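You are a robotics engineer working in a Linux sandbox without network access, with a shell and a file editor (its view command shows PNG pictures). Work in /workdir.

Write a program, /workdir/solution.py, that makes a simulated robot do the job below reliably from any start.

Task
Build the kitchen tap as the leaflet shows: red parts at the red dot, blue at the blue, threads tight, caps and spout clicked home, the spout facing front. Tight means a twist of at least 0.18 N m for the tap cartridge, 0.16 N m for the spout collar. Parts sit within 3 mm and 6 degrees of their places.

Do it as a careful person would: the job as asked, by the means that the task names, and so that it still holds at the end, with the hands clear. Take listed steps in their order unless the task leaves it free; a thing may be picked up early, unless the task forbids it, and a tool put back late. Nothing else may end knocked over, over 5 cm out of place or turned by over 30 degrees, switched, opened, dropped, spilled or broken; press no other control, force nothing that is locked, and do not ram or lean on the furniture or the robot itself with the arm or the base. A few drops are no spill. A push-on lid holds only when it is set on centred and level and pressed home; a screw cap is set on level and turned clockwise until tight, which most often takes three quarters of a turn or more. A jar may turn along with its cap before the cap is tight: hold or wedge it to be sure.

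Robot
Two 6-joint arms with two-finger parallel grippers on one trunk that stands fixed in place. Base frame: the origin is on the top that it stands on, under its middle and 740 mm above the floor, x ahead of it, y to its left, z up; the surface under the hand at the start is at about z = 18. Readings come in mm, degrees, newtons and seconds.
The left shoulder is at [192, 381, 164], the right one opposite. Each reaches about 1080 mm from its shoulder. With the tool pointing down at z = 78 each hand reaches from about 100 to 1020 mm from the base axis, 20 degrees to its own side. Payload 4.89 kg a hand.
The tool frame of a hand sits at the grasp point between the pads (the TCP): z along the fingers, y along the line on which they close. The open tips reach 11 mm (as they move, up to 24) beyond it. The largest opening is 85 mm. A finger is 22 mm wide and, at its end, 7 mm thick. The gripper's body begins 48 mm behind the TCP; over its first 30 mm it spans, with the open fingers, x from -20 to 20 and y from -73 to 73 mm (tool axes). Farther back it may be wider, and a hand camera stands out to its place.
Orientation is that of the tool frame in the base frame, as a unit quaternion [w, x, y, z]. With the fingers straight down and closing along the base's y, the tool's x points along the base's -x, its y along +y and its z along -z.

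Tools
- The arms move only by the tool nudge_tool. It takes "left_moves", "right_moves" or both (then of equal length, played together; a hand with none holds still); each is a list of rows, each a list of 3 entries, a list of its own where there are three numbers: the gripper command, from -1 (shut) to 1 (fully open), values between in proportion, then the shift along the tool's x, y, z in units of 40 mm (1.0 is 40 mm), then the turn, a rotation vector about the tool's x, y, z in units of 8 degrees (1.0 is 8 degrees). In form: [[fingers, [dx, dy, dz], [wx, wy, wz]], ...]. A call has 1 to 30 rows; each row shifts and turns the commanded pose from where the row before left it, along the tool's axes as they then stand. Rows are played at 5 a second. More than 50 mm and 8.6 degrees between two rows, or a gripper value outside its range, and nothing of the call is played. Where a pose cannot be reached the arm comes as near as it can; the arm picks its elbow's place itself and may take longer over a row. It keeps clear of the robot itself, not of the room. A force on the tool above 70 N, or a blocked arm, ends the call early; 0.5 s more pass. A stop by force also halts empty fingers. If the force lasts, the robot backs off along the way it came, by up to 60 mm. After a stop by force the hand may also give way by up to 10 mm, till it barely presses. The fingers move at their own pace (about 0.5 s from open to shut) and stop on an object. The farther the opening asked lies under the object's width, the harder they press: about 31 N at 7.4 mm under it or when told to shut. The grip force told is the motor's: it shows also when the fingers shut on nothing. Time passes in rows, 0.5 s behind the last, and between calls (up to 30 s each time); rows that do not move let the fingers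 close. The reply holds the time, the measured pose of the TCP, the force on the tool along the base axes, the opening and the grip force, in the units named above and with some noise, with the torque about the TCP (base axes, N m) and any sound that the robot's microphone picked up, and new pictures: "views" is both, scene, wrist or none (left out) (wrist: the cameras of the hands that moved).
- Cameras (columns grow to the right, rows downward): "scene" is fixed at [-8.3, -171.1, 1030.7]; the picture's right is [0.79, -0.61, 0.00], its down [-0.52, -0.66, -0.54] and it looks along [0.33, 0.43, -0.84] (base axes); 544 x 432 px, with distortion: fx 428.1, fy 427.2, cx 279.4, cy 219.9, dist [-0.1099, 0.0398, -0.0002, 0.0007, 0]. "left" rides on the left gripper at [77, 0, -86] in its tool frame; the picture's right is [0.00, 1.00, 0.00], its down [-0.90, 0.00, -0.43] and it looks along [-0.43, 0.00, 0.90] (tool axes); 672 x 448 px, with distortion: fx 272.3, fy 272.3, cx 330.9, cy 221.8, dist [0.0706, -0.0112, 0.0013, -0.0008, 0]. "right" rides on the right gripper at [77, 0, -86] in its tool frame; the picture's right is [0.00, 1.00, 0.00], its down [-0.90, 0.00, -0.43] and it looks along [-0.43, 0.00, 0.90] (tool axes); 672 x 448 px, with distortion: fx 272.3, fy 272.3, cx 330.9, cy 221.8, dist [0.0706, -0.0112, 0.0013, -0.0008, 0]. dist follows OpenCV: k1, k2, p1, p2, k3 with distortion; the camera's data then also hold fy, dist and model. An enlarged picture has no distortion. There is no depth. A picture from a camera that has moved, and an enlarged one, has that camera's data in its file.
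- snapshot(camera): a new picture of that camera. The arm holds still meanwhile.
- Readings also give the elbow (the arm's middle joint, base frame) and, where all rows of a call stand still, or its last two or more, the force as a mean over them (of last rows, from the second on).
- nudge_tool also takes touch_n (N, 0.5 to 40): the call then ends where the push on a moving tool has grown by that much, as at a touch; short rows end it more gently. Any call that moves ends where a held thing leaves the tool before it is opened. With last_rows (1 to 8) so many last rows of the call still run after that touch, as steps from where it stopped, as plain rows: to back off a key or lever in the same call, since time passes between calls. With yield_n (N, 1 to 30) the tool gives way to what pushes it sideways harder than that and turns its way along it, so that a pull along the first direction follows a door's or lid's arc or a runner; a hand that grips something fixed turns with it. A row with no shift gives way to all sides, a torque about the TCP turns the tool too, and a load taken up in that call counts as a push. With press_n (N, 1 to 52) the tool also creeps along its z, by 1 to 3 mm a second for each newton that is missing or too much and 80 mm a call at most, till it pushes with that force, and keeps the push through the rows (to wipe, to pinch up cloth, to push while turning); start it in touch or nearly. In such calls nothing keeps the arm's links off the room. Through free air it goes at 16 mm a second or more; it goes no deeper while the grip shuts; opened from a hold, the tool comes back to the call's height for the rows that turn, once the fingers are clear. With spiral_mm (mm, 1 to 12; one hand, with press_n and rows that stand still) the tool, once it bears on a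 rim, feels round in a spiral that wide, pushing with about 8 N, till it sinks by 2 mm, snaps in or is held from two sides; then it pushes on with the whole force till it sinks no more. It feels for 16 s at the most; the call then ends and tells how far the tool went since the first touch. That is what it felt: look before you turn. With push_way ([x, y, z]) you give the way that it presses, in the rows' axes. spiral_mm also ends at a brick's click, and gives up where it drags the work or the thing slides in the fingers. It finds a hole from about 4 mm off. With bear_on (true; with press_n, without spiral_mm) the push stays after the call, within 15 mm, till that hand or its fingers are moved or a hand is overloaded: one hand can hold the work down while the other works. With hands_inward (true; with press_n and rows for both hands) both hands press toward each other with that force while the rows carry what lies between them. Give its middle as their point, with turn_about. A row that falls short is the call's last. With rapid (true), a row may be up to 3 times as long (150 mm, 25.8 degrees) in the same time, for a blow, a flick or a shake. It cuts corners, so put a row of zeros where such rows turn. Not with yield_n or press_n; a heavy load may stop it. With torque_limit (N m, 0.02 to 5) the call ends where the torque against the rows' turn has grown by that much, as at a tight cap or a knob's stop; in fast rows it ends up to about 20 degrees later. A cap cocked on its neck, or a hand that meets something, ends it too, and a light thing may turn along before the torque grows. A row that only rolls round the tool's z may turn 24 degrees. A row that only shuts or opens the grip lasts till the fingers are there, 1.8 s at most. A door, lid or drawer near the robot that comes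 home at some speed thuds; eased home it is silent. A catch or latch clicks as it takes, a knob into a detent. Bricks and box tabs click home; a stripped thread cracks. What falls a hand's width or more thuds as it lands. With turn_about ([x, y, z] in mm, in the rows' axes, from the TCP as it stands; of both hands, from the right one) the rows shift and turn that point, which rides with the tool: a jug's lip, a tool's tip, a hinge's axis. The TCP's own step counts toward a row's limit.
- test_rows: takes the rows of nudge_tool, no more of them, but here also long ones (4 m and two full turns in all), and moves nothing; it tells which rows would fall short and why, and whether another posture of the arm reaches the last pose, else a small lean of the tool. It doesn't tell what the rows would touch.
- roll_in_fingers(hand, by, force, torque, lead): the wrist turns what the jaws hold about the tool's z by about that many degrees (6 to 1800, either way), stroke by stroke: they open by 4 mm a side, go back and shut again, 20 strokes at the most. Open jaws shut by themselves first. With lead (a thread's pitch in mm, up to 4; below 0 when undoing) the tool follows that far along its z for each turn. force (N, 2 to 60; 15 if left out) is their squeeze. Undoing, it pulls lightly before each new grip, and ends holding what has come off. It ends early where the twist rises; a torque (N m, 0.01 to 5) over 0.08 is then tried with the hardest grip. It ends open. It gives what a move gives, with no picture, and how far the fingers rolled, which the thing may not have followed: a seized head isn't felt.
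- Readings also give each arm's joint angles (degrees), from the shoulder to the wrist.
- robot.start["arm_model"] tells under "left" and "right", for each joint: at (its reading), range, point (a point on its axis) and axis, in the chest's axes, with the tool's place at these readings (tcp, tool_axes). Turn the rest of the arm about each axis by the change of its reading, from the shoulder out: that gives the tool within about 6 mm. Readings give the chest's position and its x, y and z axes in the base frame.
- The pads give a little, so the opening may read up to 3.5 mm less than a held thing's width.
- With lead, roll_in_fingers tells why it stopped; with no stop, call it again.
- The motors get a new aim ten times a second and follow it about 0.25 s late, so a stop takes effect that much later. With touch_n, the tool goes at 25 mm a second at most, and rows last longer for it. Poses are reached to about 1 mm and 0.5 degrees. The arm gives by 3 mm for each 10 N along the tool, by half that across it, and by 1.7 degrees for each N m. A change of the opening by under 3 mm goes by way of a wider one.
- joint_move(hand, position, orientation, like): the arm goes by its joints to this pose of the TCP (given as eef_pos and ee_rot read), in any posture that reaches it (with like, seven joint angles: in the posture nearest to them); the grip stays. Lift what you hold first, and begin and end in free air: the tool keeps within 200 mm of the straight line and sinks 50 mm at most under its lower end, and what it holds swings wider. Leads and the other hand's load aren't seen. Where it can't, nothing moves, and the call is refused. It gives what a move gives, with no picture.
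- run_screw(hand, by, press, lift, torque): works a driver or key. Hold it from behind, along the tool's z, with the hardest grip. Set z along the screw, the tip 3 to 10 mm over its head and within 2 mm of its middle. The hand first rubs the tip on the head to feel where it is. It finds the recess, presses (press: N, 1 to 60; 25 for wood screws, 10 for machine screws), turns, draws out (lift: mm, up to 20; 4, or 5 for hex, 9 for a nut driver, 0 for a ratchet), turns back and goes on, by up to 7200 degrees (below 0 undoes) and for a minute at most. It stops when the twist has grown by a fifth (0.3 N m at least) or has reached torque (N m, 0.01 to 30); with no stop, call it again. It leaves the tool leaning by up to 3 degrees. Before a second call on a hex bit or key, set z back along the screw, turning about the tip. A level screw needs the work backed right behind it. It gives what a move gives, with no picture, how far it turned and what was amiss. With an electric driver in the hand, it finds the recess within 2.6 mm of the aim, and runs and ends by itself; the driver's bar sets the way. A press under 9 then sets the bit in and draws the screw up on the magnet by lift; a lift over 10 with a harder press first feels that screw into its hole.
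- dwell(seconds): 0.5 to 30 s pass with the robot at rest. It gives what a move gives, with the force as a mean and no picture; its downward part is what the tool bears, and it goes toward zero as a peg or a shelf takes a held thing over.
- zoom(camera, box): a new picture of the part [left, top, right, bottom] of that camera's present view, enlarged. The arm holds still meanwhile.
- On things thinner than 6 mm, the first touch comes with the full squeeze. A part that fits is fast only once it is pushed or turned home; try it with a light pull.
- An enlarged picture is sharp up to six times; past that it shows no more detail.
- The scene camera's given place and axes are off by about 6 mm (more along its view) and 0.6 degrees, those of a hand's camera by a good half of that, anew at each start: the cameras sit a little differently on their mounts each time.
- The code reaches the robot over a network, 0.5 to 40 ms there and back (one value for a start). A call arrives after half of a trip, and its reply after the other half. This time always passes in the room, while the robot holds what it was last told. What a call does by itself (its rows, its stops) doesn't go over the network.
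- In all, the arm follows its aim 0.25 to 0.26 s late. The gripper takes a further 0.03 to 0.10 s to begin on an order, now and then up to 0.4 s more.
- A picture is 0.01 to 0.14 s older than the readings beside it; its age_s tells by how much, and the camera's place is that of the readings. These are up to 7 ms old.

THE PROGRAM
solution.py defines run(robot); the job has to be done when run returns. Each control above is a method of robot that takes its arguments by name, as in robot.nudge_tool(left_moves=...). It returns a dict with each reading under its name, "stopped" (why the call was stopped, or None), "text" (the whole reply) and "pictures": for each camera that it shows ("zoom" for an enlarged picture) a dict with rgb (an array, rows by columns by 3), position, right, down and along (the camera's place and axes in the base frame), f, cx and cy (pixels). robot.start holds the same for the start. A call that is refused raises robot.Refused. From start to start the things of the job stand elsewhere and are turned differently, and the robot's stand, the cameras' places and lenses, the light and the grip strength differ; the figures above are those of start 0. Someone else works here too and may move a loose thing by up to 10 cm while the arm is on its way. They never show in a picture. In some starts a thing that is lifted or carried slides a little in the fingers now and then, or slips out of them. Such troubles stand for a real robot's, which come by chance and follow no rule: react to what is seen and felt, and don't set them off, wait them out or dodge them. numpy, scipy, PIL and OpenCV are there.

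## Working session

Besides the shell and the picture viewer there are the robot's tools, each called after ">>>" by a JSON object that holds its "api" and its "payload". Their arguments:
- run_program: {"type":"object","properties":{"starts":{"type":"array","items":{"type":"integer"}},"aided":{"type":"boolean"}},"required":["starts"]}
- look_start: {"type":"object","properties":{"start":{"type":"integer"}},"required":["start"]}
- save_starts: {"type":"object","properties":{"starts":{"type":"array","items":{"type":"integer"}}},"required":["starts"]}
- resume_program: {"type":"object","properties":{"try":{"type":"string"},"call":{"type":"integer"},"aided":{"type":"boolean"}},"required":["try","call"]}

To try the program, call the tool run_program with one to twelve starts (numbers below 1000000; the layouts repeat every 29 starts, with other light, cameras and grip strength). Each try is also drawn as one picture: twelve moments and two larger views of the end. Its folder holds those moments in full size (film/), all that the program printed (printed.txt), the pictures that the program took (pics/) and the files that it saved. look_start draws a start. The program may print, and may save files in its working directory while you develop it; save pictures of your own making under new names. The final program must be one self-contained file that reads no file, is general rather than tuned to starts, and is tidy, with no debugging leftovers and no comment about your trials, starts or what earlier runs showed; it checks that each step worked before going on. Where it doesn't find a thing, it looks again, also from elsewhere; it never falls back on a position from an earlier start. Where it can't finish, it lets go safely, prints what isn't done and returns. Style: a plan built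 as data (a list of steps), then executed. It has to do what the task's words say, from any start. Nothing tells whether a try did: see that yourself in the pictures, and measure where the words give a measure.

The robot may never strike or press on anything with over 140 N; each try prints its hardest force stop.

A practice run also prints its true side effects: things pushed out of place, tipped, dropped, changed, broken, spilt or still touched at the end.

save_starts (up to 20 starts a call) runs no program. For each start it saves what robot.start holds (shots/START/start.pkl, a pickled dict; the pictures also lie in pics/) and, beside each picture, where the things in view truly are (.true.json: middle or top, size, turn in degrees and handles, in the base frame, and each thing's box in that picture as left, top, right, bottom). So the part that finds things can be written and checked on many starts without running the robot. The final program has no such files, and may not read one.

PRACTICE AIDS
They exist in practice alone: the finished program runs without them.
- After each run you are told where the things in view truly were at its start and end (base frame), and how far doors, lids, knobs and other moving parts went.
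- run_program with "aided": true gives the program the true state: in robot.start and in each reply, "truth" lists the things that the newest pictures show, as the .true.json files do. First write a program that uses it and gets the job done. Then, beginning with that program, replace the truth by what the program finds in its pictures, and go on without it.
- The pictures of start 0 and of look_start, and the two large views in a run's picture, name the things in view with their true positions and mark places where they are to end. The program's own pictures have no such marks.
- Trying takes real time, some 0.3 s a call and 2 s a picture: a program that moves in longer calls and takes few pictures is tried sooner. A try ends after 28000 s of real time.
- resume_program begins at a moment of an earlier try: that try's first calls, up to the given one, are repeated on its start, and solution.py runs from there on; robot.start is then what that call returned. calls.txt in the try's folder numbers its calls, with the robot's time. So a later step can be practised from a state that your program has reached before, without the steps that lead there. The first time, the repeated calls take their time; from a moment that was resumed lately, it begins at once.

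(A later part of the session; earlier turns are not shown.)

>>> {"api": "run_program", "payload": {"starts": [229,231,204,205,213,214,222,223,225,226,209,210]}}

```text
start 229: the program ran to its end; ended at 1180 s after 510 calls; force stops 0; side effects: none; picture: runs/035_start229/film.png
truly, at the start (base frame, mm): fibre washer middle [233.0, 435.0, 37.0], turned -90.0 degrees; valve shroud middle [445.0, 351.0, 39.0], turned 40.0 degrees; cross handle middle [403.0, 444.0, 34.0], turned -154.0 degrees; fibre washer middle [233.0, 45.0, 37.0], turned -90.0 degrees; valve shroud middle [373.0, 55.0, 39.0], turned -45.0 degrees; cross handle middle [233.0, 195.0, 34.0], turned -45.0 degrees; tap cartridge middle [176.0, 282.0, 38.0], turned -143.0 degrees; index cap middle [244.0, 294.0, 34.0], turned -65.0 degrees; tap cartridge middle [323.0, -50.0, 18.0], turned 141.0 degrees; index cap middle [291.0, 83.0, 34.0], turned -92.0 degrees; spout collar middle [463.0, 150.0, 35.0], turned 71.0 degrees; tap spout middle [506.0, -11.0, 119.0], turned 50.0 degrees; leg tube middle [383.0, -95.0, 58.0], turned -90.0 degrees; leg tube middle [458.0, -95.0, 58.0], turned -90.0 degrees; leg tube middle [309.0, -95.0, 58.0], turned -103.0 degrees; leg tube middle [233.0, -95.0, 58.0], turned -90.0 degrees
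truly, at the end (base frame, mm): fibre washer middle [348.0, 325.0, 101.0], turned 88.0 degrees; valve shroud middle [348.0, 325.0, 117.0], turned 37.0 degrees; cross handle middle [348.0, 325.0, 138.0], turned -135.0 degrees; valve shroud middle [348.0, 155.0, 117.0], turned -45.0 degrees; cross handle middle [348.0, 155.0, 138.0], turned -45.0 degrees; index cap middle [348.0, 325.0, 155.0], turned -65.0 degrees; index cap middle [348.0, 155.0, 155.0], turned -96.0 degrees; spout collar middle [348.0, 240.0, 103.0], turned 71.0 degrees; tap spout middle [289.0, 240.0, 195.0], turned -90.0 degrees
Attempt 1 to fit the shroud at the red port: the fingers did not close on it
The tap is built.
clock 1180.5 calls 510 pics 94 cpu 169

start 231: the program ran to its end; ended at 1137 s after 468 calls; force stops 0; side effects: none; picture: runs/035_start231/film.png
truly, at the start (base frame, mm): fibre washer middle [233.0, 635.0, 37.0], turned -90.0 degrees; valve shroud middle [364.0, 638.0, 39.0], turned -101.0 degrees; cross handle middle [458.0, 635.0, 34.0], turned -70.0 degrees; fibre washer middle [233.0, 245.0, 37.0], turned -90.0 degrees; valve shroud middle [442.0, 358.0, 39.0], turned -97.0 degrees; cross handle middle [223.0, 457.0, 34.0], turned -52.0 degrees; tap cartridge middle [156.0, 692.0, 38.0], turned 117.0 degrees; index cap middle [255.0, 568.0, 34.0], turned 52.0 degrees; tap cartridge middle [334.0, 143.0, 20.0], turned 58.0 degrees; index cap middle [245.0, 360.0, 34.0], turned 27.0 degrees; spout collar middle [390.0, 261.0, 35.0], turned 69.0 degrees; tap spout middle [506.0, 189.0, 119.0], turned 50.0 degrees; leg tube middle [458.0, 105.0, 58.0], turned -90.0 degrees; leg socket middle [458.0, 25.0, 24.0], turned -90.0 degrees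; orange t-shirt middle [170.0, 955.0, 19.0], its own corners (two of the hem, then the upper outer ends) [[242.0, 1001.0, 2.0], [261.0, 990.0, 2.0], [208.0, 905.0, 1.0], [234.0, 907.0, 2.0]], the middle of its top edge [75.0, 944.0, 21.0], 23% lying open; leg leaflet middle [612.0, -185.0, 133.0], turned -90.0 degrees
truly, at the end (base frame, mm): fibre washer middle [348.0, 524.0, 101.0], turned -89.0 degrees; valve shroud middle [348.0, 525.0, 117.0], turned -101.0 degrees; cross handle middle [348.0, 355.0, 138.0], turned -45.0 degrees; valve shroud middle [348.0, 355.0, 117.0], turned -97.0 degrees; cross handle middle [348.0, 525.0, 138.0], turned -45.0 degrees; tap cartridge middle [348.0, 525.0, 121.0], turned 64.0 degrees; index cap middle [348.0, 525.0, 155.0], turned -84.0 degrees; index cap middle [348.0, 355.0, 155.0], turned 28.0 degrees; spout collar middle [348.0, 440.0, 103.0], turned 79.0 degrees; tap spout middle [289.0, 440.0, 195.0], turned -90.0 degrees
The tap is built.
clock 1137.0 calls 468 pics 83 cpu 169

start 204: the program ran to its end; ended at 1123 s after 474 calls; force stops 0; side effects: none; picture: runs/035_start204/film.png
truly, at the start (base frame, mm): fibre washer middle [233.0, 635.0, 37.0], turned -90.0 degrees; valve shroud middle [433.0, 301.0, 39.0], turned 43.0 degrees; cross handle middle [430.0, 635.0, 34.0], turned -67.0 degrees; fibre washer middle [233.0, 245.0, 37.0], turned -90.0 degrees; valve shroud middle [443.0, 544.0, 39.0], turned 49.0 degrees; cross handle middle [222.0, 362.0, 34.0], turned -47.0 degrees; tap cartridge middle [123.0, 642.0, 12.0], turned -87.0 degrees; index cap middle [262.0, 489.0, 34.0], turned 74.0 degrees; tap cartridge middle [393.0, 159.0, 38.0], turned 124.0 degrees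; index cap middle [242.0, 284.0, 34.0], turned -32.0 degrees; spout collar middle [452.0, 378.0, 35.0], turned 62.0 degrees; tap spout middle [506.0, 189.0, 119.0], turned 50.0 degrees; leg tube middle [383.0, 105.0, 58.0], turned -90.0 degrees; leg tube middle [458.0, 105.0, 58.0], turned -90.0 degrees; leg tube middle [308.0, 105.0, 58.0], turned -90.0 degrees; leg socket middle [383.0, 25.0, 24.0], turned -90.0 degrees
truly, at the end (base frame, mm): fibre washer middle [348.0, 525.0, 101.0], turned -95.0 degrees; valve shroud middle [347.0, 355.0, 117.0], turned 43.0 degrees; cross handle middle [348.0, 525.0, 138.0], turned -133.0 degrees; valve shroud middle [348.0, 525.0, 117.0], turned 48.0 degrees; cross handle middle [348.0, 355.0, 138.0], turned -45.0 degrees; tap cartridge middle [348.0, 525.0, 121.0], turned -44.0 degrees; index cap middle [348.0, 525.0, 155.0], turned 74.0 degrees; index cap middle [348.0, 355.0, 155.0], turned -33.0 degrees; spout collar middle [348.0, 440.0, 103.0], turned 61.0 degrees; tap spout middle [289.0, 440.0, 195.0], turned -90.0 degrees
Attempt 1 to fit the handle at the red port: the fingers did not close on it
The tap is built.
clock 1122.8 calls 474 pics 89 cpu 160

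start 205: the program ran to its end; ended at 1309 s after 559 calls; force stops 0; side effects: none; picture: runs/035_start205/film.png
truly, at the start (base frame, mm): fibre washer middle [233.0, 635.0, 37.0], turned -90.0 degrees; valve shroud middle [240.0, 479.0, 39.0], turned -47.0 degrees; cross handle middle [458.0, 594.0, 34.0], turned -177.0 degrees; fibre washer middle [233.0, 245.0, 37.0], turned -90.0 degrees; valve shroud middle [372.0, 291.0, 39.0], turned 93.0 degrees; cross handle middle [257.0, 396.0, 34.0], turned -68.0 degrees; tap cartridge middle [200.0, 758.0, 12.0], turned -166.0 degrees; index cap middle [315.0, 638.0, 34.0], turned -45.0 degrees; tap cartridge middle [174.0, 175.0, 38.0], turned 142.0 degrees; index cap middle [254.0, 319.0, 34.0], turned -83.0 degrees; spout collar middle [443.0, 469.0, 35.0], turned 147.0 degrees; tap spout middle [506.0, 189.0, 119.0], turned 50.0 degrees; leg tube middle [383.0, 105.0, 58.0], turned -90.0 degrees; leg tube middle [458.0, 105.0, 58.0], turned -90.0 degrees; leg tube middle [308.0, 105.0, 58.0], turned -90.0 degrees; tap leaflet middle [622.0, 483.0, 133.0], turned -89.0 degrees
truly, at the end (base frame, mm): fibre washer middle [348.0, 525.0, 101.0], turned -90.0 degrees; valve shroud middle [349.0, 525.0, 117.0], turned -47.0 degrees; cross handle middle [348.0, 525.0, 138.0], turned 135.0 degrees; fibre washer middle [348.0, 355.0, 101.0], turned -91.0 degrees; valve shroud middle [348.0, 355.0, 117.0], turned 93.0 degrees; cross handle middle [348.0, 355.0, 138.0], turned -46.0 degrees; index cap middle [348.0, 525.0, 155.0], turned -42.0 degrees; index cap middle [348.0, 355.0, 155.0], turned -87.0 degrees; spout collar middle [348.0, 440.0, 103.0], turned 150.0 degrees; tap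 spout middle [289.0, 440.0, 195.0], turned -90.0 degrees
truly, parts that move: laser measure button slides from 0 (shut) to 4 (open) mm: -0 at the start, -0 to -0 on the way, -0 at the end; glue gun switch turns from 0 (shut) to 90 (open) degrees: 0 at the start, 0 to 0 on the way, 0 at the end
Attempt 1 to fit the blue cap at the blue port: the fingers did not close on it
Attempt 2 to fit the blue cap at the blue port: the camera cannot be brought to see the place
The tap is built.
clock 1308.6 calls 559 pics 108 cpu 211

start 213: the program ran to its end; ended at 1149 s after 486 calls; force stops 0; side effects: none; picture: runs/035_start213/film.png
truly, at the start (base frame, mm): fibre washer middle [233.0, 635.0, 37.0], turned -90.0 degrees; valve shroud middle [461.0, 395.0, 39.0], turned 158.0 degrees; cross handle middle [446.0, 641.0, 37.0], turned -83.0 degrees; fibre washer middle [233.0, 245.0, 37.0], turned -90.0 degrees; valve shroud middle [454.0, 329.0, 39.0], turned 21.0 degrees; cross handle middle [233.0, 395.0, 34.0], turned -45.0 degrees; tap cartridge middle [241.0, 762.0, 12.0], turned 170.0 degrees; index cap middle [250.0, 545.0, 34.0], turned 25.0 degrees; tap cartridge middle [155.0, 210.0, 38.0], turned -26.0 degrees; index cap middle [326.0, 248.0, 34.0], turned -169.0 degrees; spout collar middle [246.0, 485.0, 35.0], turned -87.0 degrees; tap spout middle [506.0, 189.0, 119.0], turned 50.0 degrees; leg tube middle [458.0, 105.0, 58.0], turned -90.0 degrees; leg leaflet middle [612.0, -185.0, 133.0], turned -90.0 degrees; leg socket middle [458.0, 25.0, 24.0], turned -90.0 degrees; leg tube middle [383.0, 105.0, 58.0], turned -90.0 degrees
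truly, at the end (base frame, mm): fibre washer middle [348.0, 526.0, 101.0], turned -90.0 degrees; valve shroud middle [348.0, 524.0, 117.0], turned 157.0 degrees; cross handle middle [348.0, 525.0, 138.0], turned 44.0 degrees; valve shroud middle [348.0, 355.0, 117.0], turned 21.0 degrees; cross handle middle [348.0, 355.0, 138.0], turned -45.0 degrees; tap cartridge middle [348.0, 525.0, 121.0], turned 37.0 degrees; index cap middle [348.0, 525.0, 155.0], turned 28.0 degrees; index cap middle [348.0, 355.0, 155.0], turned -169.0 degrees; spout collar middle [348.0, 440.0, 103.0], turned -87.0 degrees; tap spout middle [289.0, 440.0, 195.0], turned -91.0 degrees
truly, parts that move: glue gun trigger slides from 0 (shut) to 8 (open) mm: -0 at the start, -0 to -0 on the way, -0 at the end
Attempt 1 to fit the spout at the middle port: stopped in row 8 (left hand): the held thing left the tool; the commanded pose is now the measured one
The tap is built.
clock 1148.7 calls 486 pics 88 cpu 153

start 214: the program ran to its end; ended at 1018 s after 447 calls; force stops 0; side effects: none; picture: runs/035_start214/film.png
truly, at the start (base frame, mm): fibre washer middle [233.0, 435.0, 37.0], turned -90.0 degrees; valve shroud middle [472.0, 332.0, 39.0], turned 173.0 degrees; cross handle middle [378.0, 424.0, 34.0], turned -33.0 degrees; fibre washer middle [233.0, 45.0, 37.0], turned -90.0 degrees; valve shroud middle [433.0, 224.0, 39.0], turned 135.0 degrees; cross handle middle [385.0, 55.0, 34.0], turned 94.0 degrees; tap cartridge middle [270.0, 561.0, 12.0], turned -176.0 degrees; index cap middle [249.0, 400.0, 34.0], turned 31.0 degrees; tap cartridge middle [157.0, 222.0, 38.0], turned 176.0 degrees; index cap middle [234.0, 187.0, 38.0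], turned -72.0 degrees; spout collar middle [251.0, 267.0, 35.0], turned -88.0 degrees; tap spout middle [506.0, -11.0, 119.0], turned 50.0 degrees; leg tube middle [383.0, -95.0, 58.0], turned -90.0 degrees; leg tube middle [458.0, -95.0, 58.0], turned -90.0 degrees; leg tube middle [308.0, -95.0, 58.0], turned -90.0 degrees; orange t-shirt middle [171.0, 755.0, 19.0], its own corners (two of the hem, then the upper outer ends) [[242.0, 801.0, 2.0], [261.0, 790.0, 2.0], [208.0, 705.0, 1.0], [234.0, 707.0, 2.0]], the middle of its top edge [75.0, 744.0, 21.0], 23% lying open
truly, at the end (base frame, mm): valve shroud middle [348.0, 325.0, 117.0], turned 173.0 degrees; cross handle middle [348.0, 325.0, 138.0], turned 45.0 degrees; valve shroud middle [348.0, 155.0, 117.0], turned 136.0 degrees; cross handle middle [348.0, 155.0, 138.0], turned 136.0 degrees; tap cartridge middle [348.0, 325.0, 121.0], turned -44.0 degrees; index cap middle [348.0, 325.0, 155.0], turned 33.0 degrees; index cap middle [348.0, 155.0, 155.0], turned -18.0 degrees; spout collar middle [348.0, 240.0, 103.0], turned -88.0 degrees; tap spout middle [289.0, 240.0, 195.0], turned -90.0 degrees
The tap is built.
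clock 1017.8 calls 447 pics 79 cpu 113

start 222: the program ran to its end; ended at 1010 s after 437 calls; force stops 0; side effects: none; picture: runs/035_start222/film.png
truly, at the start (base frame, mm): fibre washer middle [233.0, 435.0, 37.0], turned -90.0 degrees; valve shroud middle [425.0, 320.0, 39.0], turned -22.0 degrees; cross handle middle [411.0, 410.0, 34.0], turned -94.0 degrees; fibre washer middle [233.0, 45.0, 37.0], turned -90.0 degrees; valve shroud middle [427.0, 166.0, 39.0], turned 0.0 degrees; cross handle middle [233.0, 168.0, 35.0], turned 171.0 degrees; tap cartridge middle [355.0, 562.0, 12.0], turned -177.0 degrees; index cap middle [230.0, 407.0, 34.0], turned 104.0 degrees; tap cartridge middle [106.0, 178.0, 38.0], turned 152.0 degrees; index cap middle [250.0, 92.0, 34.0], turned -69.0 degrees; spout collar middle [254.0, 308.0, 35.0], turned -45.0 degrees; tap spout middle [506.0, -11.0, 119.0], turned 50.0 degrees; leg tube middle [458.0, -95.0, 58.0], turned -90.0 degrees; leg tube middle [383.0, -95.0, 58.0], turned -90.0 degrees; tap leaflet middle [601.0, 285.0, 133.0], turned -91.0 degrees; glue gun middle [884.0, -26.0, 209.0], turned 60.0 degrees
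truly, at the end (base frame, mm): fibre washer middle [348.0, 325.0, 101.0], turned -88.0 degrees; valve shroud middle [348.0, 325.0, 117.0], turned 173.0 degrees; cross handle middle [348.0, 325.0, 138.0], turned -135.0 degrees; fibre washer middle [348.0, 156.0, 101.0], turned -91.0 degrees; valve shroud middle [348.0, 155.0, 117.0], turned 151.0 degrees; cross handle middle [348.0, 155.0, 138.0], turned -135.0 degrees; tap cartridge middle [348.0, 325.0, 121.0], turned -30.0 degrees; index cap middle [348.0, 325.0, 155.0], turned 104.0 degrees; index cap middle [348.0, 155.0, 155.0], turned -73.0 degrees; spout collar middle [348.0, 240.0, 103.0], turned -44.0 degrees; tap spout middle [289.0, 240.0, 195.0], turned -90.0 degrees
The tap is built.
clock 1009.9 calls 437 pics 77 cpu 108

start 223: the program ran to its end; ended at 1093 s after 478 calls; force stops 0; side effects: none; picture: runs/035_start223/film.png
truly, at the start (base frame, mm): fibre washer middle [233.0, 385.0, 37.0], turned -90.0 degrees; valve shroud middle [439.0, 267.0, 39.0], turned 72.0 degrees; cross handle middle [431.0, 151.0, 34.0], turned -42.0 degrees; fibre washer middle [233.0, -5.0, 37.0], turned -90.0 degrees; valve shroud middle [438.0, 75.0, 39.0], turned -1.0 degrees; cross handle middle [237.0, 128.0, 34.0], turned -65.0 degrees; tap cartridge middle [322.0, 469.0, 38.0], turned 5.0 degrees; index cap middle [247.0, 307.0, 34.0], turned 135.0 degrees; tap cartridge middle [362.0, -95.0, 18.0], turned 173.0 degrees; index cap middle [237.0, 30.0, 34.0], turned -167.0 degrees; spout collar middle [369.0, 379.0, 35.0], turned -107.0 degrees; tap spout middle [506.0, -61.0, 119.0], turned 50.0 degrees; leg tube middle [383.0, -145.0, 58.0], turned -90.0 degrees; leg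 tube middle [458.0, -145.0, 58.0], turned -90.0 degrees; leg tube middle [308.0, -145.0, 58.0], turned -90.0 degrees; orange t-shirt middle [170.0, 705.0, 19.0], its own corners (two of the hem, then the upper outer ends) [[242.0, 751.0, 2.0], [261.0, 740.0, 2.0], [208.0, 655.0, 1.0], [234.0, 657.0, 2.0]], the middle of its top edge [75.0, 694.0, 21.0], 23% lying open
truly, at the end (base frame, mm): fibre washer middle [348.0, 275.0, 101.0], turned 65.0 degrees; valve shroud middle [348.0, 275.0, 117.0], turned 71.0 degrees; cross handle middle [348.0, 275.0, 138.0], turned -45.0 degrees; valve shroud middle [348.0, 105.0, 117.0], turned -9.0 degrees; cross handle middle [348.0, 105.0, 138.0], turned -45.0 degrees; tap cartridge middle [348.0, 275.0, 121.0], turned -46.0 degrees; index cap middle [348.0, 275.0, 154.0], turned 135.0 degrees; index cap middle [348.0, 105.0, 155.0], turned -168.0 degrees; spout collar middle [348.0, 190.0, 103.0], turned -98.0 degrees; tap spout middle [289.0, 190.0, 195.0], turned -90.0 degrees
Attempt 1 to fit the handle at the blue port: it stopped short of its seat
The tap is built.
clock 1093.3 calls 478 pics 84 cpu 138

start 225: the program ran to its end; ended at 1003 s after 442 calls; force stops 0; side effects: none; picture: runs/035_start225/film.png
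truly, at the start (base frame, mm): fibre washer middle [233.0, 435.0, 37.0], turned -90.0 degrees; valve shroud middle [457.0, 164.0, 39.0], turned 35.0 degrees; cross handle middle [444.0, 361.0, 34.0], turned -169.0 degrees; fibre washer middle [233.0, 45.0, 37.0], turned -90.0 degrees; valve shroud middle [446.0, 240.0, 39.0], turned 176.0 degrees; cross handle middle [231.0, 246.0, 34.0], turned -42.0 degrees; tap cartridge middle [450.0, 560.0, 12.0], turned -165.0 degrees; index cap middle [239.0, 462.0, 34.0], turned -162.0 degrees; tap cartridge middle [270.0, -43.0, 38.0], turned -151.0 degrees; index cap middle [254.0, 140.0, 34.0], turned -102.0 degrees; spout collar middle [252.0, 397.0, 35.0], turned 37.0 degrees; tap spout middle [506.0, -11.0, 119.0], turned 50.0 degrees; leg tube middle [383.0, -95.0, 58.0], turned -90.0 degrees; leg tube middle [458.0, -95.0, 58.0], turned -90.0 degrees; leg tube middle [308.0, -95.0, 58.0], turned -90.0 degrees; leg tube middle [233.0, -95.0, 58.0], turned -90.0 degrees
truly, at the end (base frame, mm): fibre washer middle [348.0, 324.0, 101.0], turned -88.0 degrees; valve shroud middle [348.0, 155.0, 117.0], turned 34.0 degrees; cross handle middle [348.0, 325.0, 138.0], turned 135.0 degrees; valve shroud middle [348.0, 325.0, 117.0], turned 174.0 degrees; cross handle middle [348.0, 155.0, 138.0], turned -45.0 degrees; tap cartridge middle [348.0, 325.0, 121.0], turned -82.0 degrees; index cap middle [348.0, 325.0, 155.0], turned 153.0 degrees; index cap middle [348.0, 155.0, 155.0], turned -102.0 degrees; spout collar middle [348.0, 240.0, 103.0], turned 45.0 degrees; tap spout middle [289.0, 240.0, 195.0], turned -90.0 degrees
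The tap is built.
clock 1003.2 calls 442 pics 77 cpu 118

start 226: the program ran to its end; ended at 1008 s after 434 calls; force stops 0; side effects: none; picture: runs/035_start226/film.png
truly, at the start (base frame, mm): fibre washer middle [233.0, 435.0, 37.0], turned -90.0 degrees; valve shroud middle [368.0, 395.0, 39.0], turned 26.0 degrees; cross handle middle [459.0, 404.0, 34.0], turned -68.0 degrees; fibre washer middle [233.0, 45.0, 37.0], turned -90.0 degrees; valve shroud middle [449.0, 224.0, 39.0], turned 39.0 degrees; cross handle middle [220.0, 191.0, 37.0], turned 99.0 degrees; tap cartridge middle [301.0, 562.0, 12.0], turned 160.0 degrees; index cap middle [269.0, 386.0, 34.0], turned -99.0 degrees; tap cartridge middle [348.0, -15.0, 38.0], turned 18.0 degrees; index cap middle [257.0, 93.0, 34.0], turned -78.0 degrees; spout collar middle [242.0, 306.0, 35.0], turned 8.0 degrees; tap spout middle [506.0, -11.0, 119.0], turned 50.0 degrees; leg tube middle [383.0, -95.0, 58.0], turned -90.0 degrees; leg tube middle [458.0, -95.0, 58.0], turned -90.0 degrees; leg tube middle [308.0, -95.0, 58.0], turned -90.0 degrees; leg tube middle [233.0, -95.0, 58.0], turned -90.0 degrees
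truly, at the end (base frame, mm): fibre washer middle [348.0, 325.0, 101.0], turned 106.0 degrees; valve shroud middle [348.0, 325.0, 117.0], turned 27.0 degrees; cross handle middle [348.0, 325.0, 138.0], turned 45.0 degrees; fibre washer middle [348.0, 155.0, 101.0], turned -87.0 degrees; valve shroud middle [348.0, 155.0, 117.0], turned 39.0 degrees; cross handle middle [348.0, 155.0, 138.0], turned -134.0 degrees; tap cartridge middle [348.0, 325.0, 121.0], turned 46.0 degrees; index cap middle [348.0, 325.0, 155.0], turned -98.0 degrees; tap cartridge middle [348.0, 155.0, 121.0], turned 11.0 degrees; index cap middle [348.0, 155.0, 155.0], turned -75.0 degrees; spout collar middle [348.0, 240.0, 103.0], turned 8.0 degrees; tap spout middle [289.0, 240.0, 195.0], turned -90.0 degrees
The tap is built.
clock 1007.7 calls 434 pics 77 cpu 106

start 209: the program ran to its end; ended at 1007 s after 435 calls; force stops 0; side effects: none; picture: runs/035_start209/film.png
truly, at the start (base frame, mm): fibre washer middle [233.0, 435.0, 37.0], turned -90.0 degrees; valve shroud middle [451.0, 244.0, 39.0], turned 14.0 degrees; cross handle middle [387.0, 430.0, 34.0], turned -147.0 degrees; fibre washer middle [233.0, 45.0, 37.0], turned -90.0 degrees; valve shroud middle [323.0, 52.0, 39.0], turned -42.0 degrees; cross handle middle [233.0, 195.0, 34.0], turned -45.0 degrees; tap cartridge middle [136.0, 176.0, 38.0], turned -12.0 degrees; index cap middle [253.0, 469.0, 34.0], turned 50.0 degrees; tap cartridge middle [174.0, 345.0, 38.0], turned 151.0 degrees; index cap middle [264.0, 110.0, 34.0], turned -88.0 degrees; spout collar middle [270.0, 332.0, 35.0], turned 96.0 degrees; tap spout middle [506.0, -11.0, 119.0], turned 50.0 degrees; leg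 tube middle [458.0, -95.0, 58.0], turned -90.0 degrees; leg tube middle [383.0, -95.0, 58.0], turned -90.0 degrees; leg tube middle [308.0, -95.0, 58.0], turned -90.0 degrees; battery pack middle [864.0, -15.0, 318.0], turned 60.0 degrees
truly, at the end (base frame, mm): fibre washer middle [348.0, 325.0, 101.0], turned 105.0 degrees; valve shroud middle [348.0, 325.0, 117.0], turned 14.0 degrees; cross handle middle [349.0, 325.0, 138.0], turned -135.0 degrees; valve shroud middle [348.0, 155.0, 117.0], turned -39.0 degrees; cross handle middle [348.0, 155.0, 138.0], turned -45.0 degrees; index cap middle [348.0, 325.0, 155.0], turned -140.0 degrees; tap cartridge middle [348.0, 155.0, 121.0], turned 171.0 degrees; index cap middle [348.0, 155.0, 155.0], turned -89.0 degrees; spout collar middle [348.0, 240.0, 103.0], turned 94.0 degrees; tap spout middle [289.0, 240.0, 195.0], turned -90.0 degrees
The tap is built.
clock 1007.3 calls 435 pics 77 cpu 116

start 210: the program ran to its end; ended at 989 s after 438 calls; force stops 0; side effects: none; picture: runs/035_start210/film.png
truly, at the start (base frame, mm): fibre washer middle [233.0, 385.0, 37.0], turned -90.0 degrees; valve shroud middle [295.0, 382.0, 39.0], turned 22.0 degrees; cross handle middle [434.0, 343.0, 34.0], turned -134.0 degrees; fibre washer middle [233.0, -5.0, 37.0], turned -90.0 degrees; valve shroud middle [361.0, 14.0, 39.0], turned -164.0 degrees; cross handle middle [229.0, 159.0, 34.0], turned -49.0 degrees; tap cartridge middle [342.0, 461.0, 38.0], turned -40.0 degrees; index cap middle [237.0, 326.0, 37.0], turned 63.0 degrees; tap cartridge middle [291.0, -90.0, 38.0], turned 30.0 degrees; index cap middle [258.0, 22.0, 34.0], turned 172.0 degrees; spout collar middle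 [244.0, 261.0, 35.0], turned -85.0 degrees; tap spout middle [506.0, -61.0, 119.0], turned 50.0 degrees; leg tube middle [383.0, -145.0, 58.0], turned -90.0 degrees; leg tube middle [458.0, -145.0, 58.0], turned -90.0 degrees; leg tube middle [308.0, -145.0, 58.0], turned -90.0 degrees; leg tube middle [233.0, -145.0, 58.0], turned -90.0 degrees
truly, at the end (base frame, mm): valve shroud middle [348.0, 275.0, 117.0], turned 23.0 degrees; cross handle middle [348.0, 275.0, 138.0], turned -135.0 degrees; valve shroud middle [348.0, 105.0, 117.0], turned -164.0 degrees; cross handle middle [348.0, 105.0, 138.0], turned -45.0 degrees; tap cartridge middle [348.0, 275.0, 121.0], turned -48.0 degrees; index cap middle [348.0, 275.0, 155.0], turned 141.0 degrees; index cap middle [348.0, 105.0, 155.0], turned 172.0 degrees; spout collar middle [348.0, 190.0, 103.0], turned -82.0 degrees; tap spout middle [289.0, 190.0, 195.0], turned -90.0 degrees
The tap is built.
clock 989.2 calls 438 pics 78 cpu 108
```

```bash
cd /workdir; grep -c -E 'leant|hardest press' runs/035_*/trace.txt; for d in runs/035_*; do echo $d $(grep -o -E "heard: [a-z ,]+" $d/trace.txt | sort | uniq -c | tr '\n' ';') $(grep -c 'rose to the torque' $d/trace.txt); done; grep -n -E 'stopped' runs/035_*/trace.txt | grep -v 'rose to the torque' | cut -c1-50,150-420 | head -40
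```

```text
runs/035_start204/trace.txt:0
runs/035_start205/trace.txt:0
runs/035_start209/trace.txt:0
runs/035_start210/trace.txt:0
runs/035_start213/trace.txt:0
runs/035_start214/trace.txt:0
runs/035_start222/trace.txt:0
runs/035_start223/trace.txt:0
runs/035_start225/trace.txt:0
runs/035_start226/trace.txt:0
runs/035_start229/trace.txt:0
runs/035_start231/trace.txt:0
runs/035_start204 3 heard: snap; 3
runs/035_start205 3 heard: snap; 3
runs/035_start209 3 heard: snap; 3
runs/035_start210 3 heard: snap; 3
runs/035_start213 3 heard: snap; 3
runs/035_start214 3 heard: snap; 3
runs/035_start222 3 heard: snap; 3
runs/035_start223 3 heard: snap; 3
runs/035_start225 3 heard: snap; 3
runs/035_start226 3 heard: snap; 3
runs/035_start229 3 heard: snap; 3
runs/035_start231 3 heard: snap; 3
runs/035_start213/trace.txt:414:414 982.1 nudge_to,-1.0,0.0,102.4,99.4,91.1,-27.7] ['stopped in row 8 (left hand): the held thing left the tool; the commanded pose is now the measured one']
runs/035_start223/trace.txt:318:318 735.5 nudge_to-0.03] 57.7 16.0 [28.9,-7.2,0.0,126.0,121.9,89.4,-16.6] ['the left tool went since the first touch: [-0.6, 0.0, 0.1]', 'stopped in row 6 (left hand): it sank and bears again, or is held from two sides; the commanded pose is now the measured one']
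```

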